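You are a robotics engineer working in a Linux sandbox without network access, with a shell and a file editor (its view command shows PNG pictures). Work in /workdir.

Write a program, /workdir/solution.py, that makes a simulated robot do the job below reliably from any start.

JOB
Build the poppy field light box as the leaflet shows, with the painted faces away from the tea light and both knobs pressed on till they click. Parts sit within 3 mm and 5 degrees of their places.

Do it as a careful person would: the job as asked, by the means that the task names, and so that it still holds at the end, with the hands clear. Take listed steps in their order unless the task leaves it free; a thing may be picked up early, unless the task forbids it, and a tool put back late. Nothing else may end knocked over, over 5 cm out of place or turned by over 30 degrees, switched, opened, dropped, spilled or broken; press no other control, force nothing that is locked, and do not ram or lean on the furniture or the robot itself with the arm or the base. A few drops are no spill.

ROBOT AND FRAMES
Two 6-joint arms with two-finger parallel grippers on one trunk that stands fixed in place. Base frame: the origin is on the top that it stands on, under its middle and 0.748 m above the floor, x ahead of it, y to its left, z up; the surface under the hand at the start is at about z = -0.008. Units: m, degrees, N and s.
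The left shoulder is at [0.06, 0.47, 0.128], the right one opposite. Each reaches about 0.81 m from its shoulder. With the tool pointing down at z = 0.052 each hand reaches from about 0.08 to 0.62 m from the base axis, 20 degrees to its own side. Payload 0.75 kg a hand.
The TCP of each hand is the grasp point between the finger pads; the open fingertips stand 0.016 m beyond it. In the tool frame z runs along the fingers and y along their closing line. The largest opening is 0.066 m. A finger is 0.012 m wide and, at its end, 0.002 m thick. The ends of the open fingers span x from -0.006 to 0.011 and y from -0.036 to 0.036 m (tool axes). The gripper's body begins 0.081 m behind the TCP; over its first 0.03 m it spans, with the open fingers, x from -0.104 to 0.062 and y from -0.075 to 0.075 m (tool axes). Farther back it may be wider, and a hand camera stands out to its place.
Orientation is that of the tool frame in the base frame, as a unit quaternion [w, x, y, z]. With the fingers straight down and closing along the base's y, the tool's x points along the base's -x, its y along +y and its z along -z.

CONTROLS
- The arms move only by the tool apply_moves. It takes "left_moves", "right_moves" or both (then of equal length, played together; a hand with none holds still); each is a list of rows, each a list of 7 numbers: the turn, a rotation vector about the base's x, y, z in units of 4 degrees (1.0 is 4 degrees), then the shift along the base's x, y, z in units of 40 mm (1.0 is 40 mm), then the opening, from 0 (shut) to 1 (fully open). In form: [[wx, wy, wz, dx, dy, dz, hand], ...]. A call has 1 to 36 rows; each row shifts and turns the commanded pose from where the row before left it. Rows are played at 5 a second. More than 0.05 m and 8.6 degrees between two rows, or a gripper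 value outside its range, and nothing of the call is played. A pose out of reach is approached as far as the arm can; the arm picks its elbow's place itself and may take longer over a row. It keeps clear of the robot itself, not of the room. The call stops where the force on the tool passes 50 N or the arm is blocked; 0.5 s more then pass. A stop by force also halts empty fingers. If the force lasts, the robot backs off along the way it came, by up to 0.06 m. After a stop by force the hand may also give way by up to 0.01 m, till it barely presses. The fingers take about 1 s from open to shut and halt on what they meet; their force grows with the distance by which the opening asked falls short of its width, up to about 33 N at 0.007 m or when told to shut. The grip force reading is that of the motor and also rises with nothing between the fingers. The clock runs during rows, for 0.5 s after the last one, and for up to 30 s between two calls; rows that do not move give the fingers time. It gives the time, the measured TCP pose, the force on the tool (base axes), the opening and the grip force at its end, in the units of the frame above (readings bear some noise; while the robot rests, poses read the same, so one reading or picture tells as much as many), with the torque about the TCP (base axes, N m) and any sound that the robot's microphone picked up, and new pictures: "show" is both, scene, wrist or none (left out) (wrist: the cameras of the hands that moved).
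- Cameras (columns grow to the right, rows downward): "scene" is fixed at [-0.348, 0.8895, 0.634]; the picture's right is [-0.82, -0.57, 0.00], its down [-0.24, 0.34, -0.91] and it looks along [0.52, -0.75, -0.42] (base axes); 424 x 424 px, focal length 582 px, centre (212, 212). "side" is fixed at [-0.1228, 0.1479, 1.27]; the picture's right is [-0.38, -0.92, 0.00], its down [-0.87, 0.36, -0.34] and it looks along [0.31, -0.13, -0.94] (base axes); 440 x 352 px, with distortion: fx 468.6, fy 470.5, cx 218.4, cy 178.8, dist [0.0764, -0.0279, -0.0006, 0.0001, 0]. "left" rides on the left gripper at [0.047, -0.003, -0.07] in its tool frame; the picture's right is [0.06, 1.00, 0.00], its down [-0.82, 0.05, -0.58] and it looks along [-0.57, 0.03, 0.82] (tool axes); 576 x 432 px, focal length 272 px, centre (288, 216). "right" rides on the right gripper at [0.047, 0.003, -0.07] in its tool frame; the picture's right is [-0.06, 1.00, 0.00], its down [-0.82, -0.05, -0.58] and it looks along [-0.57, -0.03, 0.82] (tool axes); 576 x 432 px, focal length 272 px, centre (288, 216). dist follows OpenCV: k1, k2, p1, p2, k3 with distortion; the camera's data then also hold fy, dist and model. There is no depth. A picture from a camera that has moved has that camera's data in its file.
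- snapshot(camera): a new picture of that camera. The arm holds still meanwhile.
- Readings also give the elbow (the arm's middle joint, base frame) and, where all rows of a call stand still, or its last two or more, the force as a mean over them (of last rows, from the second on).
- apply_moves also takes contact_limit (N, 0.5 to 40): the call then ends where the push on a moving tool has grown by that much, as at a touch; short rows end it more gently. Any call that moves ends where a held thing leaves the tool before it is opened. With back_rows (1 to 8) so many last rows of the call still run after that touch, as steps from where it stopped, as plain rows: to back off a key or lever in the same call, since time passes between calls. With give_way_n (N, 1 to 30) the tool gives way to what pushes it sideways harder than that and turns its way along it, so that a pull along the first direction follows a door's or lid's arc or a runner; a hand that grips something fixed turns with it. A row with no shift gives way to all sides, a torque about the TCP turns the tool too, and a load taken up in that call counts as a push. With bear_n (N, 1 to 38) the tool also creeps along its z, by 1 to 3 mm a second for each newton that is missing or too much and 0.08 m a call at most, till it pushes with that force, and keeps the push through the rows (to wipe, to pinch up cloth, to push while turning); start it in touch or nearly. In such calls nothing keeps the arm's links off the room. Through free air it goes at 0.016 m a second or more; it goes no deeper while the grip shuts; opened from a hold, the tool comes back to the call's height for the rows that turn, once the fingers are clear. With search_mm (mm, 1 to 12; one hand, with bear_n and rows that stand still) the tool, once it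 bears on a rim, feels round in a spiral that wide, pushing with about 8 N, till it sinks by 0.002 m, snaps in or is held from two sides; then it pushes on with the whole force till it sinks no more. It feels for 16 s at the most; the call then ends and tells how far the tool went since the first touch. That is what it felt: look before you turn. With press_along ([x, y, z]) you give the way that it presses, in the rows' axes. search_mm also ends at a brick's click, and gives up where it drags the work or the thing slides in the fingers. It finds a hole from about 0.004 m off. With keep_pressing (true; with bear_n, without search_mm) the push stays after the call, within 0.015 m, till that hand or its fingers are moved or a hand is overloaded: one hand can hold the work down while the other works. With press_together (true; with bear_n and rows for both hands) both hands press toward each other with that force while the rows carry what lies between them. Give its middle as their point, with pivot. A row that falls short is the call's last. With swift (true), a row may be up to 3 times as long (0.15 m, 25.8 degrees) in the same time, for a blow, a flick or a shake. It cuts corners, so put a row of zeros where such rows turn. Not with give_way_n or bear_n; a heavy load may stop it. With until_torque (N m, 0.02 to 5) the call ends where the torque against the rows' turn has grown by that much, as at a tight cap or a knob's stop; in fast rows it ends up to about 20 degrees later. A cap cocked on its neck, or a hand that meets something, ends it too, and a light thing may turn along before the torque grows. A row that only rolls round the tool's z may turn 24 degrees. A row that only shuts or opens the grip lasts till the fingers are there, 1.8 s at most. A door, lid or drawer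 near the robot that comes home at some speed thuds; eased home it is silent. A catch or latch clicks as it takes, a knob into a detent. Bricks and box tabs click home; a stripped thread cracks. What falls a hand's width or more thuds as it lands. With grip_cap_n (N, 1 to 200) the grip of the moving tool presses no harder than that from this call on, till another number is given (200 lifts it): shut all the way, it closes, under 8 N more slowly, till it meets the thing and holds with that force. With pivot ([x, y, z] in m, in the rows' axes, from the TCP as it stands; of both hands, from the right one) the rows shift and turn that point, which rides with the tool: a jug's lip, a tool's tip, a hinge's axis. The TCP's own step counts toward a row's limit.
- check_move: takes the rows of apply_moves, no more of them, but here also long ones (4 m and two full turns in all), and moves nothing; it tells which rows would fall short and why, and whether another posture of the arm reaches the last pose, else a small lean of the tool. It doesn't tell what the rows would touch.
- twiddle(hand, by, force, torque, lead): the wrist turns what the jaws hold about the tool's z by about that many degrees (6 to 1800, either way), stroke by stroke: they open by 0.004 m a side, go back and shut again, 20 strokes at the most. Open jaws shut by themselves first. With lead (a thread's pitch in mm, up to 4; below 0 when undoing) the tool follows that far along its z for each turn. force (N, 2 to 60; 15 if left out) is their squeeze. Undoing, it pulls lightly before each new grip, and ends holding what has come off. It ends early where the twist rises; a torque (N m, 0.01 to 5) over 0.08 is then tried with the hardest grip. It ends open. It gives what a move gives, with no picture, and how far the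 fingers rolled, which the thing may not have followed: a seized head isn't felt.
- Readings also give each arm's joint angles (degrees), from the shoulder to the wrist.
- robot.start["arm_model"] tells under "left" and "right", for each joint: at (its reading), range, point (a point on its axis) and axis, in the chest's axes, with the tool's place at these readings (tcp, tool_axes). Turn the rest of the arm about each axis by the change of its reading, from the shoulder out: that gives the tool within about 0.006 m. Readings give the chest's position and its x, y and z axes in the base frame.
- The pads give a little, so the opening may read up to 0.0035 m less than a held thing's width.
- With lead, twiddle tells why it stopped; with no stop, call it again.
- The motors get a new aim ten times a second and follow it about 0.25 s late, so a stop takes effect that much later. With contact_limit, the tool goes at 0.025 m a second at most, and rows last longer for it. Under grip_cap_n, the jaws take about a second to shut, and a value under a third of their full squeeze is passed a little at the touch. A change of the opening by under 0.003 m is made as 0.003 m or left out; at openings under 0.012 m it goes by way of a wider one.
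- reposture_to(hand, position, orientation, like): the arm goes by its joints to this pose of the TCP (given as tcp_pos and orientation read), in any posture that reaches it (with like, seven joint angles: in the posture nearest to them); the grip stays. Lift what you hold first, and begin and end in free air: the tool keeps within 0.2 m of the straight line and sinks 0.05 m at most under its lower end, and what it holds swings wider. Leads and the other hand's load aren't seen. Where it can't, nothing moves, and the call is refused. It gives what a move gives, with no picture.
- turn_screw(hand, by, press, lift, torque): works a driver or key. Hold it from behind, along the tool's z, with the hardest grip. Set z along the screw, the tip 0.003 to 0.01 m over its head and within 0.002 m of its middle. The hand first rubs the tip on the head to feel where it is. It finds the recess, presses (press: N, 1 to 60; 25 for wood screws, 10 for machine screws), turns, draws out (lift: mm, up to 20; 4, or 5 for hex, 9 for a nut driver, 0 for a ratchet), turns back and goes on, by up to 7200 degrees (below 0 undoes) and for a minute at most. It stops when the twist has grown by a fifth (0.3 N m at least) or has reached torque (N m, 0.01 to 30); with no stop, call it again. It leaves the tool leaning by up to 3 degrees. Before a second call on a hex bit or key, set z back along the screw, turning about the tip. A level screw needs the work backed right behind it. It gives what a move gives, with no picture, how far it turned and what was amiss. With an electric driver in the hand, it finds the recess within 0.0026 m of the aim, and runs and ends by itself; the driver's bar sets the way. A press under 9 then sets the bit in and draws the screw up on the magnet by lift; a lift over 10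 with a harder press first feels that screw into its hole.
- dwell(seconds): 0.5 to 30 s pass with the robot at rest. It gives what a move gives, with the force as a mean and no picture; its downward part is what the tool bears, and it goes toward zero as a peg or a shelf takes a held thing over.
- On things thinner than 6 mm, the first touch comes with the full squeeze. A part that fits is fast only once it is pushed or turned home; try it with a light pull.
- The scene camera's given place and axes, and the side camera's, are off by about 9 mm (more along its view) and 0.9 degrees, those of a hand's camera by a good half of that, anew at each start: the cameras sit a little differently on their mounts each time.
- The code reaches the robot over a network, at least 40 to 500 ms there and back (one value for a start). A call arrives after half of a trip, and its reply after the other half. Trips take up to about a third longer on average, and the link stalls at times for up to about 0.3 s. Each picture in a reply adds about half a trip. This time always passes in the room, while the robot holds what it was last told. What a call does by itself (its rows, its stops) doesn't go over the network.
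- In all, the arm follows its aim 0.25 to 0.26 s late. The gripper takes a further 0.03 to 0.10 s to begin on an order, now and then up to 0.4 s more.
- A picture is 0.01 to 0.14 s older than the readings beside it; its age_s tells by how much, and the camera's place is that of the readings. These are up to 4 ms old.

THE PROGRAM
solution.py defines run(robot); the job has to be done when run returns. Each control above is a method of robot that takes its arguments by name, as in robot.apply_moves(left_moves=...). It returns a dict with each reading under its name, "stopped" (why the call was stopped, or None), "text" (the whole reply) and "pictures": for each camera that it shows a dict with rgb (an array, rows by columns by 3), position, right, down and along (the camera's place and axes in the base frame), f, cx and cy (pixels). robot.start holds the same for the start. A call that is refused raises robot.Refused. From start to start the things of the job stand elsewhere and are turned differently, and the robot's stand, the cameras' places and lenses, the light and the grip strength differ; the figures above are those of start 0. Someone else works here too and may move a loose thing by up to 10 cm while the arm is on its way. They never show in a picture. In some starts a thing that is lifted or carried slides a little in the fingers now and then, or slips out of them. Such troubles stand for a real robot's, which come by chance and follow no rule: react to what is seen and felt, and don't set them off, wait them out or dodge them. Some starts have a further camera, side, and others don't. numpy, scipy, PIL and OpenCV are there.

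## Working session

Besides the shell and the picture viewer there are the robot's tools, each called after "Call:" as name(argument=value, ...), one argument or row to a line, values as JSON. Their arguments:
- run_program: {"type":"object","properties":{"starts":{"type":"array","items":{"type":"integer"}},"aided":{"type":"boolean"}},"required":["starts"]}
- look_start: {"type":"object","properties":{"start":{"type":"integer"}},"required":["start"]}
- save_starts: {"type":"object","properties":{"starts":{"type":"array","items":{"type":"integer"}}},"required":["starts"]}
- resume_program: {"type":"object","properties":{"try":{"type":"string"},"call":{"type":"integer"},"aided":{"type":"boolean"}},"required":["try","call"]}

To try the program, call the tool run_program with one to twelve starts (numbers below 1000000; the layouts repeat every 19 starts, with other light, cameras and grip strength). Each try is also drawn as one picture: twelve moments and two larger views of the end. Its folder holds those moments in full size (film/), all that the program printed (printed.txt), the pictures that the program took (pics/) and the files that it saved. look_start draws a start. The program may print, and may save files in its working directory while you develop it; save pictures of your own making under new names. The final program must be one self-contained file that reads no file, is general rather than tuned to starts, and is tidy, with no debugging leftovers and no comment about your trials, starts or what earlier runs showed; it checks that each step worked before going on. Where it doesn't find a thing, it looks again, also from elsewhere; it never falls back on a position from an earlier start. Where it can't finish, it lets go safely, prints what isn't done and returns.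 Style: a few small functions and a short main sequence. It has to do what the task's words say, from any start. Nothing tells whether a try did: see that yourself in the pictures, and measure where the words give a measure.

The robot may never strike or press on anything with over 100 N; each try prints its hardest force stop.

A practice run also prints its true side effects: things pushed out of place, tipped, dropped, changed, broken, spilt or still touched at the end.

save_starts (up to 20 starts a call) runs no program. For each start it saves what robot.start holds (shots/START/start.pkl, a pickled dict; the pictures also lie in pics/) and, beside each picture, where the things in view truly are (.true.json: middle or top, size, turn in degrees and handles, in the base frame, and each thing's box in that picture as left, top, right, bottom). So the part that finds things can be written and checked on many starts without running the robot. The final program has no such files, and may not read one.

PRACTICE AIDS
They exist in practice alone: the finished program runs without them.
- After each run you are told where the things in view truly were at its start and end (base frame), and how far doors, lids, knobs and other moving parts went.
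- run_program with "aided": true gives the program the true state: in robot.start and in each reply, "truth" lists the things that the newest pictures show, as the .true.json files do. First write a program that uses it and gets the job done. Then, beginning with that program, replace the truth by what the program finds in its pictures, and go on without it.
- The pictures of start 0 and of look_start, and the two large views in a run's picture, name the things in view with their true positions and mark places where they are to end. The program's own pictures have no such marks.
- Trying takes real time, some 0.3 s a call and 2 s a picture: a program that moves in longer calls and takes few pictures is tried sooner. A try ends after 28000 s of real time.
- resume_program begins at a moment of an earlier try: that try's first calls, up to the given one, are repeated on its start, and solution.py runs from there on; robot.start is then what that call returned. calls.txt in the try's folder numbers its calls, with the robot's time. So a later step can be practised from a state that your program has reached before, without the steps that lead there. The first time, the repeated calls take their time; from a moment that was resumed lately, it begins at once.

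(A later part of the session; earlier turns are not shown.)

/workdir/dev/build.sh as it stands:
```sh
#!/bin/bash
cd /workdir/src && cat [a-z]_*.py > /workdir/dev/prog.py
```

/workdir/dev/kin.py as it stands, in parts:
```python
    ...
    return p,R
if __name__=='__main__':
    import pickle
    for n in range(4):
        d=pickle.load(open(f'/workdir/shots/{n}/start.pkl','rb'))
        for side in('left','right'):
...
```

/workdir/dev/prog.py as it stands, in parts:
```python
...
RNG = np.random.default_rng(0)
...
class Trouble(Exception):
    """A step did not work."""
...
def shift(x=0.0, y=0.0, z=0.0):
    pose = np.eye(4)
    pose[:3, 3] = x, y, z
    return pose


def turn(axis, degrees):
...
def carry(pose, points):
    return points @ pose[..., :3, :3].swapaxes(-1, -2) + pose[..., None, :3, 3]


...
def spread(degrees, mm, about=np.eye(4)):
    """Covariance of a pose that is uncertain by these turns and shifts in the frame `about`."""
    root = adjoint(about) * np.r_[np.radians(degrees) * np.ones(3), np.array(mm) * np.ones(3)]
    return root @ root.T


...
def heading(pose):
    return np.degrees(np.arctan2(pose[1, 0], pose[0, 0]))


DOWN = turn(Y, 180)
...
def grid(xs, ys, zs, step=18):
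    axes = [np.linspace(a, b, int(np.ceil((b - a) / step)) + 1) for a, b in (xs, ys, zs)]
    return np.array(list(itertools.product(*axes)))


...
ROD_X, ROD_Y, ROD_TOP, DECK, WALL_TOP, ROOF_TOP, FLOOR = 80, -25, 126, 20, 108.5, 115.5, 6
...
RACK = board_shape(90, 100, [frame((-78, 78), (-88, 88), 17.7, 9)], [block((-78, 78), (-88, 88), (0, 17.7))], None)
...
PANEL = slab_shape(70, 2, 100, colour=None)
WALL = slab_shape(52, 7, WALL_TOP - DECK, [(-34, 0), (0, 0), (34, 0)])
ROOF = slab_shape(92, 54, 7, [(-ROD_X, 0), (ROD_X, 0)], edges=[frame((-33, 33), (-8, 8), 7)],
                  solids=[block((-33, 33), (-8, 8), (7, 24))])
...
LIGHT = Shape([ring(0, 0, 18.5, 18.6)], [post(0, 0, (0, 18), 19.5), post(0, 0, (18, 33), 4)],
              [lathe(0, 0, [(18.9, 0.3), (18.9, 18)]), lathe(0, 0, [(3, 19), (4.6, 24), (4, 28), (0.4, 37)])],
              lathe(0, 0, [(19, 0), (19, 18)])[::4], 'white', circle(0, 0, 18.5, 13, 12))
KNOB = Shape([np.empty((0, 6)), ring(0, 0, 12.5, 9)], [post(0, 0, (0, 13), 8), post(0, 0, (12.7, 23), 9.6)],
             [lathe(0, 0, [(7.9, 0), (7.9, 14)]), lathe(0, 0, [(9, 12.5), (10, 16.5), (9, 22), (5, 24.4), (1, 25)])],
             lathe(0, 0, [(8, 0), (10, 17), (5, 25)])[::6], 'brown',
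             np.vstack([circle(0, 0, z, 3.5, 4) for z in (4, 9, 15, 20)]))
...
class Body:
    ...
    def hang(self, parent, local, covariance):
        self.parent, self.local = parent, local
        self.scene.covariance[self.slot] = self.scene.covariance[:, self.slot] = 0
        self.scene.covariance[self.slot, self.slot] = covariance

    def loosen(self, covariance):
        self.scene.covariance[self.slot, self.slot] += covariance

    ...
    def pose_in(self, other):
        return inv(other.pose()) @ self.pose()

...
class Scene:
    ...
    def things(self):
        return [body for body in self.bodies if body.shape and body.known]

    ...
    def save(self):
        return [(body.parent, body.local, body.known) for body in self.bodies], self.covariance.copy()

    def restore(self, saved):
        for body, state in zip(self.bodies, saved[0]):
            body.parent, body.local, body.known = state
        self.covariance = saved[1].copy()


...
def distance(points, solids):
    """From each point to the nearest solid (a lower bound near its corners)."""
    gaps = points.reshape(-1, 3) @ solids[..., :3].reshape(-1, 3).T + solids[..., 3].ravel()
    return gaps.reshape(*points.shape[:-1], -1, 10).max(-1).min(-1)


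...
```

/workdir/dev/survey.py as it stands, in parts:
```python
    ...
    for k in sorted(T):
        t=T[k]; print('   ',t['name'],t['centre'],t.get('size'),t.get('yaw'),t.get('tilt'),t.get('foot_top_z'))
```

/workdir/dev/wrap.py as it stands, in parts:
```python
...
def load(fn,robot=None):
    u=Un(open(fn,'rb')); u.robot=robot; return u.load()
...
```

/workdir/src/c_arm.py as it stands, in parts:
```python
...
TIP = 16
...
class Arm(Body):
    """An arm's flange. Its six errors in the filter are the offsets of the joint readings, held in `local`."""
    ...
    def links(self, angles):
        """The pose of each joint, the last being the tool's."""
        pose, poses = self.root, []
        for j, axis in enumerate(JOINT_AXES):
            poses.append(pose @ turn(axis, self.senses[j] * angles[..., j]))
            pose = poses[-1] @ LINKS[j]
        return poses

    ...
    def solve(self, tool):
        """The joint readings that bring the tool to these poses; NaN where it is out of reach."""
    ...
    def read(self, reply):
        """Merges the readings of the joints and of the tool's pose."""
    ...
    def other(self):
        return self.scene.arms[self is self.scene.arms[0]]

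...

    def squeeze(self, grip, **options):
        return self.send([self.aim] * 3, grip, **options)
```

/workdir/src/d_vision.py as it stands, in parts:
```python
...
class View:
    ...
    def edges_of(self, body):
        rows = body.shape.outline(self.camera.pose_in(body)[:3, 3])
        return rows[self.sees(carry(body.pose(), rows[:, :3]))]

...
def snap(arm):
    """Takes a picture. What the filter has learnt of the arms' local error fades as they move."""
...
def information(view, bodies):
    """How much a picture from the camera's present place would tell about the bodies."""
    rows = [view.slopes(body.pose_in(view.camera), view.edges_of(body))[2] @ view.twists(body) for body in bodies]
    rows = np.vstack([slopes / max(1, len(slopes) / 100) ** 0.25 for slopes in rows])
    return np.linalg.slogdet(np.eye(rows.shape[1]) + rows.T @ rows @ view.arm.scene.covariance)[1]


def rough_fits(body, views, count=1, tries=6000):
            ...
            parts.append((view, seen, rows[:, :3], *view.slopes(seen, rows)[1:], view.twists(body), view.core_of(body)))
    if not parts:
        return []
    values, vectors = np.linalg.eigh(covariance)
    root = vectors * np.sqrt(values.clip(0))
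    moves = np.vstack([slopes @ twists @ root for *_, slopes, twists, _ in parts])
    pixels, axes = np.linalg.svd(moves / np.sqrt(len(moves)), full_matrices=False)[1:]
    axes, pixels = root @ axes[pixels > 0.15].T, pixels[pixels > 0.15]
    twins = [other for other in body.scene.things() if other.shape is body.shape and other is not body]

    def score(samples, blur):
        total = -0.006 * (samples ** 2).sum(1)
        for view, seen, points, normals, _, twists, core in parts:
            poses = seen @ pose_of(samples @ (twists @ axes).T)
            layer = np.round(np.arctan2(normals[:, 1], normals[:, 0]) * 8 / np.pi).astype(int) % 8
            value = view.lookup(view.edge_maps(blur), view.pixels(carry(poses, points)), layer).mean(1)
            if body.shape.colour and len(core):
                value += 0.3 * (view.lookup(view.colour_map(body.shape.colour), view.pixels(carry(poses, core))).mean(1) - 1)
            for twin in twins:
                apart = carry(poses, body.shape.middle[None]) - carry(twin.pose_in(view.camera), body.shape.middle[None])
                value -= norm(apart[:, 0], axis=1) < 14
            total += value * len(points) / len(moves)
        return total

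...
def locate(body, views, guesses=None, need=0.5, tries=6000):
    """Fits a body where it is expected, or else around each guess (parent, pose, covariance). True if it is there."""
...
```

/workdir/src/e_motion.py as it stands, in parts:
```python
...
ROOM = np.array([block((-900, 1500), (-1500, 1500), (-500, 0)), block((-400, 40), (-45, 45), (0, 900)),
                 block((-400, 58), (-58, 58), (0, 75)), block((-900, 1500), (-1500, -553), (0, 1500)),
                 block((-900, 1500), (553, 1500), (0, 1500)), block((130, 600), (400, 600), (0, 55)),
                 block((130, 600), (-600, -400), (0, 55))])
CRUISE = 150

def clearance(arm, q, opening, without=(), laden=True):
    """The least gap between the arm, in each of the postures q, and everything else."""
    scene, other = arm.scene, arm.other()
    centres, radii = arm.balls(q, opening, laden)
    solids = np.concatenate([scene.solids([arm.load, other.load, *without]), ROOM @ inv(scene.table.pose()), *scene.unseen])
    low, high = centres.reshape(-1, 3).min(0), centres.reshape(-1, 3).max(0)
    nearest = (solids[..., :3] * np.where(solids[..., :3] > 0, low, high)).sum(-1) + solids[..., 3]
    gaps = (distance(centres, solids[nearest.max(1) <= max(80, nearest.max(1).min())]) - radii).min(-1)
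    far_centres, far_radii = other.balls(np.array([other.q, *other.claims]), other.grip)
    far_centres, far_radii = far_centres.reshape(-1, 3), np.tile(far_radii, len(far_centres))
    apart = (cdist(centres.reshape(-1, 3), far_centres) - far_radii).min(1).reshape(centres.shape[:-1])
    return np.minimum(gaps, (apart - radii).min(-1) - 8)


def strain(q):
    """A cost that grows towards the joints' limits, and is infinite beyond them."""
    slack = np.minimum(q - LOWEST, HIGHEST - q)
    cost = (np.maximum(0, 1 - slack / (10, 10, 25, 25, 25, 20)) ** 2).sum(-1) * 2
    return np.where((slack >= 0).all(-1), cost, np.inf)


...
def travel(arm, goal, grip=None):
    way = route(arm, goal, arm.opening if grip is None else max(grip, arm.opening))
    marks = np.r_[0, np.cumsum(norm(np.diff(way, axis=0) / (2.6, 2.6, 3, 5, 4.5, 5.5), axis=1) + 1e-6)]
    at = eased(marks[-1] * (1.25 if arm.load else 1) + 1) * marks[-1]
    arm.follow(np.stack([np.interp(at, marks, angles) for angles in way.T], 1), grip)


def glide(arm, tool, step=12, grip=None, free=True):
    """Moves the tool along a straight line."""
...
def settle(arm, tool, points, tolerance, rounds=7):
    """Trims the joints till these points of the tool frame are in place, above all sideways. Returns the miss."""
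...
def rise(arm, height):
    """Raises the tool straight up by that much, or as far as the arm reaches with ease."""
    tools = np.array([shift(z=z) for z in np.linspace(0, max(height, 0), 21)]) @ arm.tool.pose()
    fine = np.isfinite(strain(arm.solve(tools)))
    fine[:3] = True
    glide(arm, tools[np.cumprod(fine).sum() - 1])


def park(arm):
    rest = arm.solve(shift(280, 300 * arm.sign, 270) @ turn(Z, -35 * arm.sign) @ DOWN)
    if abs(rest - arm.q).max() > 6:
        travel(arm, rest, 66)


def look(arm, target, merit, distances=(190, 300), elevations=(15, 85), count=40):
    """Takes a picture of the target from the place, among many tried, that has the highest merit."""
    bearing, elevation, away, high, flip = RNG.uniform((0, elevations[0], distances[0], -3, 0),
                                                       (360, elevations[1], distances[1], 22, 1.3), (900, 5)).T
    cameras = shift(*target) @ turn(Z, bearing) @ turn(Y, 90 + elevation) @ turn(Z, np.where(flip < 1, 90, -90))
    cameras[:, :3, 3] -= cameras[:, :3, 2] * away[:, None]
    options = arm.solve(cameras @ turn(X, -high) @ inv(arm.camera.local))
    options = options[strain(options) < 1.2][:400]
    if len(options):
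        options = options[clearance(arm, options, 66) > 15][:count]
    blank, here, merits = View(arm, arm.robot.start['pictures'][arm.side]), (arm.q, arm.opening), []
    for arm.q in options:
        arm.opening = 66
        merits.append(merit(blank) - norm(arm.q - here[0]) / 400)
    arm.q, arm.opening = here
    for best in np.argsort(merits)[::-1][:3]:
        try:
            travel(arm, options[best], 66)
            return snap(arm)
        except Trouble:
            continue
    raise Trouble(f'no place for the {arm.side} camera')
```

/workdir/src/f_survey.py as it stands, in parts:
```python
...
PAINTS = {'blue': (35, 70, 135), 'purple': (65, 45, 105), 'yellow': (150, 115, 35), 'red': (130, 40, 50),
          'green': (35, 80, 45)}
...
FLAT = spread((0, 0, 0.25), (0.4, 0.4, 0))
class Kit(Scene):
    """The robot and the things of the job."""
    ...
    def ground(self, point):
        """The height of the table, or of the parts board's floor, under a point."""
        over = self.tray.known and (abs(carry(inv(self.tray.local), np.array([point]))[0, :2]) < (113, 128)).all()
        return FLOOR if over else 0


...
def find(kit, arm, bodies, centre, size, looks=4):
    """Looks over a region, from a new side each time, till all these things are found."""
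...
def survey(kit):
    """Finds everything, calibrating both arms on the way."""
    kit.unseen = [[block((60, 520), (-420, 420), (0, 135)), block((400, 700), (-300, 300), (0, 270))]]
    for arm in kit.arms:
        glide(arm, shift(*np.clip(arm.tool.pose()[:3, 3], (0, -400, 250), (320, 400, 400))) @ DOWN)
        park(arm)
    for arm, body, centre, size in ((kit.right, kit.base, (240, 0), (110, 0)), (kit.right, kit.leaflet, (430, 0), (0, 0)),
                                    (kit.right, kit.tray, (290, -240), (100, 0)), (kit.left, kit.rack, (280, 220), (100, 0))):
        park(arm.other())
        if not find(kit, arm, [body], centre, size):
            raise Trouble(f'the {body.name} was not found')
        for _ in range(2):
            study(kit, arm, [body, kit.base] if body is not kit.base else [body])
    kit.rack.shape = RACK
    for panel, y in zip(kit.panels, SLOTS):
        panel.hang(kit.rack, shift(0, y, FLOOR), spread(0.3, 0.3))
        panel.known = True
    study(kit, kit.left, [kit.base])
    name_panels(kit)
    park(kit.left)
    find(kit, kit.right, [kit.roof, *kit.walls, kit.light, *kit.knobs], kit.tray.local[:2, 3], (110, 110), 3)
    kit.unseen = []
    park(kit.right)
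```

```bash
cd /workdir; cut -c1-130 runs/006_start7/dev.txt | grep -v travel | tail -85; grep travel runs/006_start7/dev.txt | cut -c1-120 | head -12;  for s in 2 5; do grep -E "BAD|TROUBLE" runs/006_start$s/dev.txt | cut -c1-130; tail -18 runs/006_start$s/dev.txt | cut -c1-140; done
```

```text
  ev001 c6 r G36 ok  base [223.3  37.1   0. ] yaw -10.6 tilt 0.0 match 0.91 on table n [442] 3.5s
  ev002 c8 r  ok  base [229.7  42.8   0. ] yaw -11.1 tilt 0.0 match 0.94 on table n [402] 0.2s
  ev003 c11 r  ok  base [234.9  41.1   0. ] yaw -12.8 tilt 0.0 match 0.95 on table n [451] 0.2s
  ev004 c13 r  ok  base [239.5  39.5   0. ] yaw -13.3 tilt 0.0 match 0.95 on table n [318] 0.2s
  ev005 c13 r G1 ok  leaflet [416.9  17.1   0. ] yaw -88.5 tilt 0.0 match 0.90 on table n [44] 0.1s
  ev006 c16 r  ok  leaflet [412.9  20.7  -0. ] yaw -88.0 tilt 0.0 match 0.66 on table n [54] 0.1s
  ev007 c16 r  ok  base [238.9  40.    0. ] yaw -13.3 tilt 0.0 match 0.83 on table n [294] 0.1s
  ev008 c18 r  BAD leaflet [411.5  21.   -0. ] yaw -88.3 tilt 0.0 match 0.47 on table n [99] 0.1s
  ev009 c18 r  ok  base [238.9  39.5   0. ] yaw -13.3 tilt 0.0 match 0.85 on table n [138] 0.0s
  ev010 c20 r  ok  base [234.3  40.8   0. ] yaw -12.9 tilt 0.0 match 0.92 on table n [33] 0.1s
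  ev011 c20 r G4 ok  parts board [ 264.1 -217.3    0. ] yaw -87.8 tilt 0.0 match 0.93 on table n [213] 0.4s
  ev012 c23 r  ok  parts board [ 264.2 -217.4    0. ] yaw -87.7 tilt 0.0 match 0.92 on table n [150] 0.1s
  ev013 c23 r  ok  base [230.5  42.1   0. ] yaw -12.5 tilt 0.0 match 0.89 on table n [141] 0.0s
  ev014 c25 r  ok  parts board [ 262.9 -216.5    0. ] yaw -87.4 tilt 0.0 match 0.97 on table n [156] 0.1s
  ev015 c25 r  ok  base [229.9  42.4   0. ] yaw -12.5 tilt 0.0 match 0.94 on table n [258] 0.1s
  ev016 c28 l  ok  base [228.   43.1   0. ] yaw -12.3 tilt 0.0 match 0.97 on table n [130] 0.2s
  ev017 c28 l G4 ok  panel rack [223.6 257.1  -0. ] yaw -88.7 tilt 0.0 match 0.93 on table n [492] 0.5s
  ev018 c30 l  ok  panel rack [221.1 257.6  -0. ] yaw -88.5 tilt 0.0 match 0.95 on table n [542] 0.1s
  ev019 c30 l  ok  base [229.9  42.4   0. ] yaw -12.5 tilt 0.0 match 0.98 on table n [137] 0.1s
  ev020 c33 l  ok  panel rack [219.7 257.4  -0. ] yaw -88.4 tilt 0.0 match 0.89 on table n [540] 0.1s
  ev021 c33 l  ok  base [228.7  42.5   0. ] yaw -12.3 tilt 0.0 match 0.95 on table n [452] 0.1s
  ev022 c36 l  ok  base [228.9  42.4   0. ] yaw -12.4 tilt 0.0 match 0.95 on table n [412] 0.1s
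  ev023 c39 l  ok  panel rack [219.7 257.3  -0. ] yaw -88.4 tilt 0.0 match 0.86 on table n [126] 0.1s
  ev024 c39 l  ok  panel [ -0.1 -72.1   5.9] yaw -0.1 tilt 0.4 match 0.90 on panel rack n [68] 0.0s
  ev025 c39 l  ok  panel [  0.1 -36.    5.9] yaw -0.1 tilt 0.3 match 0.94 on panel rack n [70] 0.0s
  ev026 c39 l  ok  panel [ 0.  -0.   5.9] yaw -0.0 tilt 0.2 match 0.96 on panel rack n [72] 0.0s
  ev027 c39 l  ok  panel [ 0. 36.  6.] yaw -0.0 tilt 0.1 match 0.94 on panel rack n [66] 0.0s
  ev028 c39 l  ok  panel [-0.  72.   6.1] yaw -0.0 tilt 0.0 match 0.92 on panel rack n [62] 0.0s
  ev029 c39 l  ok  base [229.1  42.4   0. ] yaw -12.4 tilt 0.0 match 0.94 on table n [122] 0.1s
  ev030 c42 l  ok  panel rack [219.7 257.3  -0. ] yaw -88.4 tilt 0.0 match 0.97 on table n [59] 0.1s
  ev031 c42 l  ok  panel [  0.  -72.    5.9] yaw -0.1 tilt 0.3 match 0.94 on panel rack n [82] 0.0s
  ev032 c42 l  ok  panel [  0.2 -36.    5.9] yaw -0.1 tilt 0.3 match 0.92 on panel rack n [85] 0.0s
  ev033 c42 l  ok  panel [ 0.1 -0.   5.9] yaw -0.1 tilt 0.2 match 0.88 on panel rack n [75] 0.0s
  ev034 c42 l  ok  panel [ 0.1 36.   6. ] yaw -0.0 tilt 0.1 match 0.94 on panel rack n [69] 0.0s
  ev035 c42 l  ok  panel [ 0.1 72.   6.1] yaw -0.0 tilt 0.1 match 0.89 on panel rack n [77] 0.0s
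  ev036 c42 l  ok  base [229.1  42.3   0. ] yaw -12.4 tilt 0.0 match 0.89 on table n [140] 0.0s
  ev037 c46 r  ok  base [229.1  42.3   0. ] yaw -12.4 tilt 0.0 match 0.96 on table n [225] 0.2s
  ev038 c46 r  ok  parts board [ 262.4 -216.4    0. ] yaw -87.3 tilt 0.0 match 0.90 on table n [199] 0.1s
  ev039 c46 r G36 ok  roof [ 194.5 -219.9    6. ] yaw 92.6 tilt 0.0 match 0.89 on table n [169] 2.6s
  ev040 c46 r G36 ok  side wall [ 328.8 -183.7    6. ] yaw 2.3 tilt 0.0 match 0.89 on table n [133] 2.4s
  ev041 c46 r G36 ok  side wall [ 326.3 -131.8    6. ] yaw 2.7 tilt 0.0 match 0.89 on table n [112] 2.4s
  ev042 c46 r G4 ok  tea light [ 349.6 -284.6    6. ] yaw -0.2 tilt 0.0 match 0.94 on table n [74] 0.2s
  ev043 c46 r G52 ok  knob [ 300.1 -297.     6. ] yaw 0.4 tilt 0.0 match 0.79 on table n [48] 1.4s
  ev044 c46 r G52 ok  knob [ 199.9 -240.    14. ] yaw -97.2 tilt 83.2 match 0.62 on table n [29] 1.5s
base [229.1  42.4  -9.3] yaw -12.4 tilt 0.0 match 0.96
parts board [ 262.4 -216.4   -9.3] yaw -87.3 tilt 0.0 match 0.90
panel rack [219.7 257.3  -9.3] yaw -88.4 tilt 0.0 match 0.97
leaflet [402.1  26.4  -9.3] yaw -87.3 tilt 0.0 match 0.47
tea light [ 349.6 -284.6   -3.3] yaw -0.2 tilt 0.0 match 0.94
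roof [ 194.5 -219.9   -3.3] yaw 92.6 tilt 0.0 match 0.89
red panel [147.8 255.2  -3.4] yaw -88.5 tilt 0.3 match 0.94
blue panel [183.7 256.1  -3.3] yaw -88.5 tilt 0.3 match 0.92
purple panel [219.7 257.2  -3.4] yaw -88.5 tilt 0.2 match 0.88
green panel [255.6 258.2  -3.3] yaw -88.5 tilt 0.1 match 0.94
yellow panel [291.7 259.2  -3.2] yaw -88.5 tilt 0.1 match 0.89
side wall [ 328.7 -183.7   -3.3] yaw 2.3 tilt 0.0 match 0.89
side wall [ 326.3 -131.8   -3.3] yaw 2.7 tilt 0.0 match 0.89
knob [ 300.1 -297.    -3.3] yaw 0.4 tilt 0.0 match 0.79
knob [ 199.9 -240.     4.7] yaw -97.2 tilt 83.2 match 0.62
[-0.34 -0.51  0.3   0.85 -1.54 -1.07] [ 0.6   0.32  0.59 -0.95 -0.73  0.75] [0.2  0.85 0.45 0.25 0.3  0.28]
[ 0.43  0.15  0.08 -1.17 -2.    2.29] [ 0.48  0.11  0.5  -0.78 -0.45  0.36] [0.2  0.98 0.56 0.2  0.38 0.24]
calls 47 pics 16 sim 186 real 169 cpu 21
  travel c2 left [ 37. -15.  97.   1.  98.   2.] err [-0.8 -0.4 -1.1  1.   0.8 -0.6]
  travel c4 right [ 37. -16.  98.   1.  98.   2.] err [-0.5 -0.6 -0.3  0.7  0.9 -0.6]
  travel c5 right [72.  5. 80. -0. 93.  7.] err [ 0.1  1.1  0.3  0.  -1.1  0.4]
  travel c7 right [  74.   39.   47.  -17.   88. -124.] err [ 0.3  2.  -3.2 -0.4  2.7 -0.7]
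  travel c10 right [ 44.   4. 110.  50.  56.  88.] err [ 0.5 -2.   3.  -2.2 -2.7  2.7]
  travel c12 right [65. 12. 80. -4. 82. 33.] err [-0.4 -0.3  1.   2.   0.1 -1.8]
  travel c15 right [  73.   23.   65.  -46.   74. -115.] err [ 0.1  1.7 -3.   0.9  2.2 -1.3]
  travel c17 right [ 82.  15.  97. -87.  67. -76.] err [ 0.1 -1.4  1.1  1.  -1.6 -0.9]
  travel c19 right [102.  -7. 107. -45. 106. -67.] err [-0.4 -0.5 -0.4 -1.   1.   0.9]
  travel c22 right [ 47.  -4. 110.  22.  82.  71.] err [ 0.7  0.2  1.7 -1.6 -1.6  2. ]
  travel c24 right [ 60.  21.  76. -10. 113. -29.] err [-0.6  0.7 -1.   1.3  1.1 -0.7]
  travel c26 right [ 37. -16.  98.   1.  98.   0.] err [-0.  -1.2  0.1  0.2 -0.6  0.1]
base [258.6 -36.3  -1.5] yaw 0.9 tilt 0.0 match 0.96
parts board [ 286.4 -261.6   -1.5] yaw -95.9 tilt 0.0 match 0.86
panel rack [315.1 178.5  -1.5] yaw -97.6 tilt 0.0 match 0.92
leaflet [463.7 -33.3  -1.5] yaw -94.7 tilt 0.0 match 0.82
tea light [ 357.3 -296.3    4.5] yaw 0.1 tilt 0.0 match 0.94
roof [ 218.7 -254.9    4.5] yaw 84.1 tilt 0.0 match 0.96
red panel [243.7 187.8   4.5] yaw -97.6 tilt 0.1 match 0.97
blue panel [279.4 183.2   4.4] yaw -97.7 tilt 0.1 match 0.92
purple panel [315.1 178.4   4.5] yaw -97.6 tilt 0.1 match 0.96
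green panel [350.8 173.7   4.5] yaw -97.6 tilt 0.0 match 0.98
yellow panel [386.5 169.    4.5] yaw -97.6 tilt 0.0 match 0.96
side wall [ 357.2 -239.     4.5] yaw -5.9 tilt 0.0 match 0.94
side wall [ 362.6 -187.3    4.5] yaw -5.9 tilt 0.0 match 0.95
knob [ 312.  -346.7    4.5] yaw -0.5 tilt 0.0 match 0.78
knob [ 219.4 -220.5   12.5] yaw -90.5 tilt 83.2 match 0.88
[-0.34 -0.34 -0.03 -0.3   2.29 -0.01] [ 0.63  0.1   1.33 -0.97 -1.5   0.46] [0.2  0.85 0.45 0.25 0.3  0.28]
[ 0.52  0.11 -0.28 -0.38  0.41 -0.03] [ 0.69  0.22  0.27 -0.95 -0.54  0.49] [0.2  0.84 0.44 0.25 0.28 0.26]
calls 43 pics 15 sim 153 real 140 cpu 20
base [322.6   6.4  -6. ] yaw 88.4 tilt 0.0 match 0.97
parts board [ 308.9 -227.7   -6. ] yaw -91.4 tilt 0.0 match 0.64
panel rack [287.1 226.9  -6. ] yaw -89.8 tilt 0.0 match 0.87
leaflet [462.7  -9.4  -6. ] yaw -89.4 tilt 0.0 match 0.52
tea light [ 401.9 -280.3    0. ] yaw -1.9 tilt 0.0 match 0.99
roof [ 239.5 -225.6    0. ] yaw 90.1 tilt 0.0 match 0.93
red panel [215.1 226.6  -0. ] yaw -90.0 tilt 0.1 match 0.89
blue panel [251.1 226.8  -0.1] yaw -89.9 tilt 0.1 match 0.94
purple panel [287. 227.  -0.] yaw -89.9 tilt 0.1 match 0.93
green panel [323.  227.2   0. ] yaw -89.9 tilt 0.1 match 0.91
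yellow panel [359.1 227.3   0.1] yaw -89.8 tilt 0.1 match 0.96
side wall [ 375.9 -195.2    0. ] yaw -0.1 tilt 0.0 match 0.99
side wall [ 375.9 -143.1    0. ] yaw -0.0 tilt 0.0 match 0.95
knob [ 344.9 -255.2    0. ] yaw -0.1 tilt 0.0 match 0.67
knob [ 341.7 -307.6    0. ] yaw -2.0 tilt 0.0 match 0.81
[-1.73 -0.47 -0.42  4.17 -0.55  1.81] [ 0.66  0.22  1.22 -0.91 -1.06  0.56] [0.2  0.85 0.45 0.25 0.3  0.28]
[ 1.31  0.14 -0.11 -3.03 -2.83  3.68] [ 0.32  0.71 -0.01 -0.45 -0.24 -0.08] [0.2  0.85 0.45 0.25 0.3  0.28]
calls 45 pics 15 sim 188 real 172 cpu 25
```

```bash
cd /workdir
cd src; python - <<'E'
s=open('d_vision.py').read()
s=s.replace("""            for twin in twins:
                apart = carry(poses, body.shape.middle[None]) - carry(twin.pose_in(view.camera), body.shape.middle[None])
                value -= norm(apart[:, 0], axis=1) < 14
""","""            if len(taken):
                value -= distance(carry(view.camera.pose() @ poses, body.shape.middle[None]), taken)[:, 0] < 3
""")
s=s.replace("""    twins = [other for other in body.scene.things() if other.shape is body.shape and other is not body]
""","""    loose = body.parent is body.scene.table and body.shape.skin is not None
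    taken = body.scene.solids([body, body.scene.tray]) if loose else []
""")
open('d_vision.py','w').write(s)
s=open('c_arm.py').read()
s=s.replace("""    def squeeze(self""","""    def anchor(self, q):
        \"\"\"Goes to a posture by an absolute command, so that the commanded pose is known from here on.\"\"\"
        pose = self.links(q)[-1]
        self.read(self.robot.reposture_to(
            hand=self.side, position=(pose[:3, 3] / 1000).tolist(), like=np.insert(q, 2, 0).tolist(),
            orientation=np.roll(Rotation.from_matrix(pose[:3, :3]).as_quat(), 1).tolist()))
        self.aim = q

    def squeeze(self""")
open('c_arm.py','w').write(s)
s=open('f_survey.py').read()
s=s.replace("""        glide(arm, shift(*np.clip(arm.tool.pose()[:3, 3], (0, -400, 250), (320, 400, 400))) @ DOWN)
""","""        arm.anchor(arm.solve(shift(*np.clip(arm.tool.pose()[:3, 3], (0, -400, 260), (320, 400, 400))) @ DOWN))
""")
open('f_survey.py','w').write(s)
E
cat > g_job.py <<'E'


# ---------------------------------------------------------------- handling

class Handling:
    """How a kind of part is held and fitted."""

    def __init__(self, width, height, depth, entry, sides=(0, 180), offsets=(0,), turns_freely=True, force=200,
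                 drop=0.3, tolerance=0.4):
        self.width, self.entry, self.drop, self.tolerance = width, entry, drop, tolerance
        self.sides, self.turns_freely, self.force = np.array(sides), turns_freely, force
        ways = list(itertools.product(offsets, range(-70, 71, 10)))
        self.grasps = turn(Z, self.sides)[:, None] @ np.array(
            [shift(x, 0, height) @ turn(Y, tilt) @ DOWN @ shift(z=depth - TIP) for x, tilt in ways])
        self.costs = np.array([(x / 40) ** 2 for x, _ in ways])
        self.pinch = shift(z=TIP - depth)


ROUND = range(0, 360, 20)
HANDLING = {
    LIGHT: Handling(38, 14, 5, 6, ROUND, force=18, drop=0, tolerance=0.5),
    PANEL: Handling(4, 95, 11, 12, offsets=(0, -20, 20, -40, 40), turns_freely=False, tolerance=0.25),
    WALL: Handling(14, 84.5, 5.5, ROD_TOP - DECK, offsets=(-10, 10, -30, 30), drop=7.5),
    ROOF: Handling(16, 17, 6, ROD_TOP - WALL_TOP, offsets=(0, -15, 15)),
    KNOB: Handling(20, 16.5, 5.5, ROD_TOP - ROOF_TOP, ROUND, drop=5),
}
BACK, SLACK = shift(z=-55), 16


def holds(arm, part, pose, lift, slack):
    """The cost of each grasp of the part at this pose, with room to back off and to lift; infinite if it fails."""
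    how = HANDLING[part.shape]
    tools = pose @ how.grasps
    postures = arm.solve(np.array([tools, shift(z=lift) @ tools, tools @ BACK]))
    tilt = np.degrees(np.arccos(-tools[..., 2, 2].clip(-1, 1)))
    costs = strain(postures[:2]).sum(0) + strain(postures[2]) / 4 + (tilt / 35) ** 2 + how.costs
    costs += np.where(np.isfinite(strain(arm.solve(shift(z=max(lift, CRUISE - pose[2, 3])) @ tools))), 0, 1)
    costs[abs(tools[..., 2, 1]) > 0.2] = np.inf
    able = np.isfinite(costs)
    if able.any():
        gaps = clearance(arm, postures[:, able], how.width + slack, [part], laden=False, alone=True).min(0)
        costs[able] += np.where(gaps > -0.5, np.exp(-gaps / 2) if part.shape is not WALL else np.exp(-gaps / 2) / 4, np.inf)
    return costs


def pickings(arm, part, pose):
    return holds(arm, part, pose, 30, SLACK)


def best_way(part, starts, ends):
    """The cheapest grasp that suits both poses: its cost, the grasp, and the part's turn at the end."""
    how = HANDLING[part.shape]
    costs = starts + (ends.min(0) if how.turns_freely else ends)
    side, way = np.unravel_index(costs.argmin(), costs.shape)
    end_side = ends[:, way].argmin() if how.turns_freely else side
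    return costs[side, way], how.grasps[side, way], turn(Z, how.sides[end_side] - how.sides[side])


def free_spots(kit, part):
    """Places where the part can stand on its own, clear of everything."""
    solids = np.concatenate([kit.solids([part]), ROOM[1:] @ inv(kit.table.pose())])
    spots = [shift(x, y, kit.ground((x, y, 0))) @ turn(Z, yaw) for x, y, _ in grid((100, 420), (-330, 110), (0, 0), 20)
             for yaw in ((0,) if part.shape is KNOB else (0, 45, 90, 135))]
    spots = [(kit.table, pose) for pose in spots]
    if part.shape is KNOB:
        spots += [(kit.roof, shift(x, y, 7)) for x in (-50, 0, 50) for y in (-35, 35)]
    foot = part.shape.skin[part.shape.skin[:, 2] < 20] * (1.1, 1.1, 0) + (0, 0, 0.1)
    foot = np.vstack([foot, foot * (1.25, 1.25, 1) + (0, 0, 1)])
    return [(parent, pose) for parent, pose in spots
            if distance(carry(parent.pose() @ pose, foot), solids).min() > 0
            and distance(carry(parent.pose() @ pose @ shift(z=16), part.shape.skin), solids).min() > 14]


def plan(kit, part, seat):
    """Chooses the hand, the grasp and the next place: the seat, or a free spot from which the seat is reached."""
    how = HANDLING[part.shape]
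    goal = kit.base.pose() @ seat
    starts = {arm: pickings(arm, part, part.pose()) for arm in kit.arms}
    ends = {arm: holds(arm, part, shift(z=how.drop + 3) @ goal, how.entry - how.drop + 8, 6) for arm in kit.arms}
    options = []
    for arm in kit.arms:
        cost, grasp, spin = best_way(part, starts[arm], ends[arm])
        options.append((cost, arm, grasp, kit.base, seat @ spin))
    if min(option[0] for option in options) > 5 and part.shape in (WALL, KNOB):
        spots = free_spots(kit, part)
        ease = [sum(strain(arm.solve(parent.pose() @ pose @ how.grasps)).min().clip(0, 9) for arm in kit.arms
                    if np.isfinite(starts[arm].min()) or np.isfinite(ends[arm].min())) + RNG.random() * 2
                for parent, pose in spots]
        for parent, pose in [spots[i] for i in np.argsort(ease)[:25]]:
            there = {arm: pickings(arm, part, parent.pose() @ pose) for arm in kit.arms}
            onward = min(best_way(part, there[arm], ends[arm])[0] for arm in kit.arms)
            for arm in kit.arms:
                cost, grasp, spin = best_way(part, starts[arm], there[arm])
                options.append((cost + onward + 2, arm, grasp, parent, pose @ spin))
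    cost, *choice = min(options, key=lambda option: option[0])
    if not np.isfinite(cost):
        raise Trouble(f'no way to take the {part.name} to its place')
    return choice


def sliding(part, degrees, mm):
    """The uncertainty of a held part: the pads leave it free to shift and turn between them."""
    pinch = inv(part.local) @ HANDLING[part.shape].pinch
    return spread((0.12 + degrees / 20, degrees, 0.08), (mm, 0.05, mm), pinch)


def search(kit, part):
    """Finds a part that is not where it was last seen."""
    centre = part.pose()[:2, 3] if part.parent else kit.tray.local[:2, 3]
    part.known = False
    arm = kit.left if centre[1] > 60 else kit.right
    park(arm.other())
    if not (find(kit, arm, [part], centre, (110, 110), 3) or find(kit, kit.right, [part], (280, -200), (220, 220), 4)):
        raise Trouble(f'the {part.name} was not found')


def pick(kit, arm, part, grasp):
    how = HANDLING[part.shape]
    park(arm.other())
    travel(arm, arm.solve(part.pose() @ grasp @ BACK), min(66, how.width + SLACK + 10))
    part.loosen(spread((0.2, 0.2, 1.5), (1.5, 1.5, 0.1)) if part.shape is not KNOB else
                spread((0, 0, 4), (1.5, 1.5, 0), inv(part.pose()) @ shift(*part.pose()[:3, 3])))
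    if not locate(part, [snap(arm)]):
        search(kit, part)
        raise Trouble(f'the {part.name} had moved')
    tool = part.pose() @ grasp
    glide(arm, tool @ shift(z=-22), grip=how.width + SLACK)
    settle(arm, tool @ shift(z=-22), how.pinch[None, :3, 3], 1.5, 2)
    glide(arm, tool, 7)
    settle(arm, tool, how.pinch[None, :3, 3], 0.6, 3)
    arm.squeeze(0, grip_cap_n=how.force)
    if not -4.5 < arm.opening - how.width < 2.5 or arm.opening < 0.8:
        let_go(arm, part)
        raise Trouble(f'the {part.name} was missed')
    held = inv(grasp)
    held[[X, Z], 3] = part.pose_in(arm.tool)[[X, Z], 3]
    part.hang(arm.tool, held, spread((1, 2, 0.6), (1.5, 0.6, 1.5), inv(held) @ how.pinch))
    arm.load = part
    glide(arm, shift(z=16) @ arm.tool.pose(), 4)
    rise(arm, CRUISE - part.pose()[2, 3])


def let_go(arm, part):
    arm.squeeze(HANDLING[part.shape].width + 7)
    arm.load = None
    glide(arm, arm.tool.pose() @ shift(z=-25), 6)
    glide(arm, arm.tool.pose() @ shift(z=-30))


def watch(kit, arm, part, place, heights):
    """Brings the other hand's camera to where it best sees the held part on its way down to the place."""
    postures = arm.solve(np.array([shift(z=z) @ place for z in heights]) @ inv(part.local))
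    here, saved = arm.q, kit.save()
    part.loosen(sliding(part, 3, 3))
    kit.base.loosen(FLAT)

    def merit(view):
        total = 0
        for arm.q in postures[[0, -1]]:
            total += information(view, [part, kit.base]) / 2
        arm.q = here
        return total

    arm.claims = list(postures)
    try:
        look(arm.other(), carry(place, np.array([(0, 0, heights[-1] / 2 + 15)]))[0], merit, (170, 300), (8, 50), shoot=False)
    finally:
        arm.claims = []
        kit.restore(saved)


def measure(kit, arm, part, own=True):
    """Updates the poses of the held part and of the base."""
    views = [snap(each) for each in (arm.other(), arm)[:1 + own]]
    saved = kit.save()
    for degrees, mm in (2.5, 2), (10, 6):
        part.loosen(sliding(part, degrees, mm))
        if locate(part, views, need=0.6):
            break
    else:
        kit.restore(saved)
        raise Trouble(f'the {part.name} is not seen in the hand')
    for scale in 1, 100:
        kit.base.loosen(FLAT * scale)
        if locate(kit.base, views, need=0.6):
            return
    raise Trouble('the base is not where it was')


def offset(part, place):
    """How far the part is from the place: the largest sideways miss of its skin, and its height."""
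    pose = inv(place) @ part.pose()
    if part.shape in (LIGHT, KNOB):
        pose = pose @ turn(Z, -heading(pose))
    misses = carry(pose, part.shape.skin) - part.shape.skin
    return norm(misses[:, :2], axis=1).max(), misses[:, 2].max()


def lower(kit, arm, part, parent, seat, height, tolerance=None, step=8):
    """Brings the held part to that height over its seat. Returns by how much it stays higher."""
    tool = shift(z=height) @ parent.pose() @ seat @ inv(part.local)
    foot = carry(part.local, part.shape.edges[part.shape.edges[:, 2] == 0, :3][[0, -1]] * 0) if False else feet(part)
    glide(arm, tool, step, free=tolerance is not None)
    if tolerance:
        settle(arm, tool, foot, tolerance)
    return part.pose()[2, 3] - (parent.pose() @ seat)[2, 3] - height


def feet(part):
    reach = part.shape.skin[:, 0].max() * (part.shape not in (LIGHT, KNOB))
    return carry(part.local, np.array([(-reach, 0, 0), (reach, 0, 0)]))


def fit(kit, arm, part, parent, seat):
    """Lowers the held part into its seat on the base, or onto a free spot, and lets go."""
    how, seating = HANDLING[part.shape], parent is kit.base
    entry, drop = (how.entry, how.drop) if seating else (3, 0.3)
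    place = parent.pose() @ seat
    heights = np.linspace(entry + 8, max(entry + 20, CRUISE - place[2, 3]), 12)
    top = heights[np.isfinite(strain(arm.solve(np.array([shift(z=z) @ place for z in heights]) @ inv(part.local))))].max(initial=entry + 8)
    travel(arm, arm.solve(shift(z=top) @ place @ inv(part.local)))
    watch(kit, arm, part, place, np.linspace(drop, top, 6))
    measure(kit, arm, part, own=False)
    for attempt in range(4):
        lower(kit, arm, part, parent, seat, entry + 5, 1)
        measure(kit, arm, part)
        lower(kit, arm, part, parent, seat, entry + 2.5, how.tolerance)
        stuck = lower(kit, arm, part, parent, seat, max(drop, entry - 5), step=3) > 2.5
        if not stuck and entry > 40:
            for height in np.linspace(entry - 20, drop + 8, 4):
                lower(kit, arm, part, parent, seat, height, 0.8)
            measure(kit, arm, part, own=False)
            lower(kit, arm, part, parent, seat, drop + 5, how.tolerance)
        if not stuck:
            lower(kit, arm, part, parent, seat, drop, step=4)
            measure(kit, arm, part, own=False)
            aside, above = offset(part, parent.pose() @ seat)
            if aside < 3.5 and above < drop + 3:
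                break
        glide(arm, shift(z=entry + 6 - (part.pose()[2, 3] - place[2, 3])) @ arm.tool.pose(), 6)
    else:
        raise Trouble(f'the {part.name} does not go in')
    part.hang(parent, seat, spread(0.7, (0.7, 0.7, 2)))
    let_go(arm, part)


def install(kit, part, seat):
    for attempt in range(6):
        try:
            if not part.known:
                search(kit, part)
            arm, grasp, parent, place = plan(kit, part, seat)
            pick(kit, arm, part, grasp)
            fit(kit, arm, part, parent, place)
            locate(part, [snap(arm.other())])
            park(arm)
            if parent is kit.base:
                return
        except Trouble:
            if any(arm.load for arm in kit.arms):
                raise
    raise Trouble(f'the {part.name} is not in its place')
E
python - <<'E'
s=open('g_job.py').read()
s=s.replace("    foot = carry(part.local, part.shape.edges[part.shape.edges[:, 2] == 0, :3][[0, -1]] * 0) if False else feet(part)\n","").replace("settle(arm, tool, foot, tolerance)","settle(arm, tool, feet(part), tolerance)")
open('g_job.py','w').write(s)
s=open('e_motion.py').read()
s=s.replace("def clearance(arm, q, opening, without=(), laden=True):","def clearance(arm, q, opening, without=(), laden=True, alone=False):")
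s=s.replace("""    far_centres, far_radii = other.balls""","""    if alone:
        return gaps
    far_centres, far_radii = other.balls""")
s=s.replace("elevations=(15, 85), count=40):","elevations=(15, 85), count=40, shoot=True):").replace("return snap(arm)\n","return snap(arm) if shoot else None\n")
open('e_motion.py','w').write(s)
E
cat > z_main.py <<'E'


def steps(kit):
    yield kit.light, shift(0, 54, 10)
    for k, panel in enumerate(kit.panels):
        yield panel, shift(0, ROD_Y + 40 - 20 * k, DECK - 12)
    sides = sorted((-ROD_X, ROD_X), key=lambda x: -(kit.base.pose() @ (x, ROD_Y, 0, 1))[1])
    for wall, x in zip(sorted(kit.walls, key=lambda wall: -wall.local[1, 3]), sides):
        yield wall, shift(x, ROD_Y, DECK) @ turn(Z, 90)
    yield kit.roof, shift(0, ROD_Y, WALL_TOP)
    for knob, x in zip(kit.knobs, sides):
        yield knob, shift(x, ROD_Y, ROOF_TOP)


def run(robot):
    kit = Kit(robot)
    survey(kit)
E
cd ../dev; ./build.sh
cat > sim.py <<'E'
"""kinematic dry run of the planner on the true layouts"""
from dbg import *
import json,sys,time,glob
def make(n):
    class R:
        start=pickle.load(open(f'/workdir/shots/{n}/start.pkl','rb'))
        def snapshot(s,camera): return s.start
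    kit=Kit(R()); T={}
    for f in glob.glob(f'/workdir/shots/{n}/pics/*.true.json'):
        for t in json.load(open(f))['things']: T[t['name'],tuple(t['centre'])]=t
    T=list(T.values()); z0=[t for t in T if t['name']=='grooved base'][0]['foot_top_z'][0]*1000; kit.table.local=shift(z=z0)
    def get(name): return [t for t in T if name in t['name']]
    def P(t,z): return shift(t['centre'][0]*1000,t['centre'][1]*1000,z)@turn(Z,t['yaw'])
    def put(b,p,par=None): b.hang(par or kit.table,p,spread(.1,.3)); b.known=True
    put(kit.base,P(get('grooved')[0],0)); put(kit.tray,P(get('case parts')[0],0)); put(kit.rack,P(get('cut-out')[0],0)); kit.rack.shape=RACK
    put(kit.leaflet,P(get('leaflet')[0],0)@shift(y=-96.5)); put(kit.light,P(get('tea light')[0],6)); put(kit.roof,P(get('roof')[0],6))
    for b,c in zip(kit.panels,PAINTS): put(b,inv(kit.rack.local)@P(get(c+' ')[-1] if c!='yellow' else get('wheat')[0],6),kit.rack); b.name=c
    for b,t in zip(kit.walls,get('side wall')): put(b,P(t,6)@turn(Z,90))
    for b,t in zip(kit.knobs,get('knob')): put(b,P(t,6) if t['tilt']<40 else P(t,6)@shift(-12,0,8)@turn(Y,83.2))
    for a in kit.arms: a.q=a.solve(shift(280,300*a.sign,270)@turn(Z,-35*a.sign)@DOWN); kit.covariance[a.slot]*=.01; kit.covariance[a.camera.slot]*=.01
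    return kit
def follow(s,path,grip=None,free=True):
    assert np.isfinite(path).all(); s.q=path[-1]
    if grip is not None: s.grip=s.opening=grip
def squeeze(s,grip,**k): s.grip=grip; s.opening=grip if grip else HANDLING[CUR[0].shape].width
Arm.follow=follow; Arm.squeeze=squeeze; CUR=[0]
def loc(body,views,*a,**k):
    N.append(sum(len(v.edges_of(body)) for v in views)); return True
prog.locate=loc; N=[]
P0=prog.plan
def plan_(kit,part,seat):
    t=time.time(); r=P0(kit,part,seat); arm,g,par,pl=r; a=(part.pose()@g)[2,2]; b=(par.pose()@pl@g)[2,2]
    print(f"{part.name[:4]}:{arm.side[0]}{np.degrees(np.arccos(-a*.99999)):.0f}/{np.degrees(np.arccos(-b*.99999)):.0f}"+('' if par is kit.base else '>'+str(pl[:2,3].round().astype(int))),end=' ',flush=True); return r
prog.plan=plan_
ini=Trouble.__init__; Trouble.__init__=lambda s,m:(print('[',m,']',end=' '),ini(s,m))[0]
if __name__=='__main__':
  for n in map(int,sys.argv[1:]):
    kit=make(n); t=time.time(); print(n,end=': ')
    try:
        for part,seat in steps(kit):
            CUR[0]=part; install(kit,part,seat)
    except Trouble as e: print('FAILED',end='')
    print(f'{time.time()-t:.0f}s')
E
export OMP_NUM_THREADS=1; (python sim.py 0 2 4 > o1.txt 2>&1 & python sim.py 5 6 16 > o2.txt 2>&1; wait); cat o1.txt o2.txt
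```

```text
0: tea :r10/10 blue:l0/0 purp:l0/0 yell:l0/0 red:l10/10 gree:l0/0 side:r0/0>[120  30] side:l0/0 side:r0/0 roof:r0/0 knob:r33/50 knob:r0/0 13s
2: tea :r0/0 blue:l20/20 purp:l10/10 yell:l20/20 red:l40/40 gree:r40/40 side:r0/0 side:r10/10 roof:r10/10 [ no way to take the knob to its place ] [ no way to take the knob to its place ] [ no way to take the knob to its place ] [ no way to take the knob to its place ] [ no way to take the knob to its place ] [ no way to take the knob to its place ] [ the knob is not in its place ] FAILED29s
4: tea :r0/0 blue:l0/0 purp:l0/0 yell:l0/0 red:l10/10 gree:l0/0 side:r20/20 side:r30/30 roof:r10/10 knob:r13/70 knob:r43/40 12s
5: tea :r0/0 blue:l10/10 purp:l10/10 yell:l10/10 red:l10/10 gree:l20/20 side:r0/0>[160 -10] side:l0/0 side:r0/0 roof:r10/10 knob:r30/30 knob:r0/0 11s
6: tea :r0/0 blue:l0/0 purp:l0/0 yell:l0/0 red:l10/10 gree:r40/40 side:r0/0 side:r10/10 roof:r10/10 knob:r0/0 knob:r10/10 11s
16: tea :r10/10 blue:l10/10 purp:l10/10 yell:l10/10 red:l0/0 gree:l0/0 side:r0/0>[140 -30] side:l0/0 side:r0/0 roof:r0/0 knob:r20/20 knob:r0/0 11s
```

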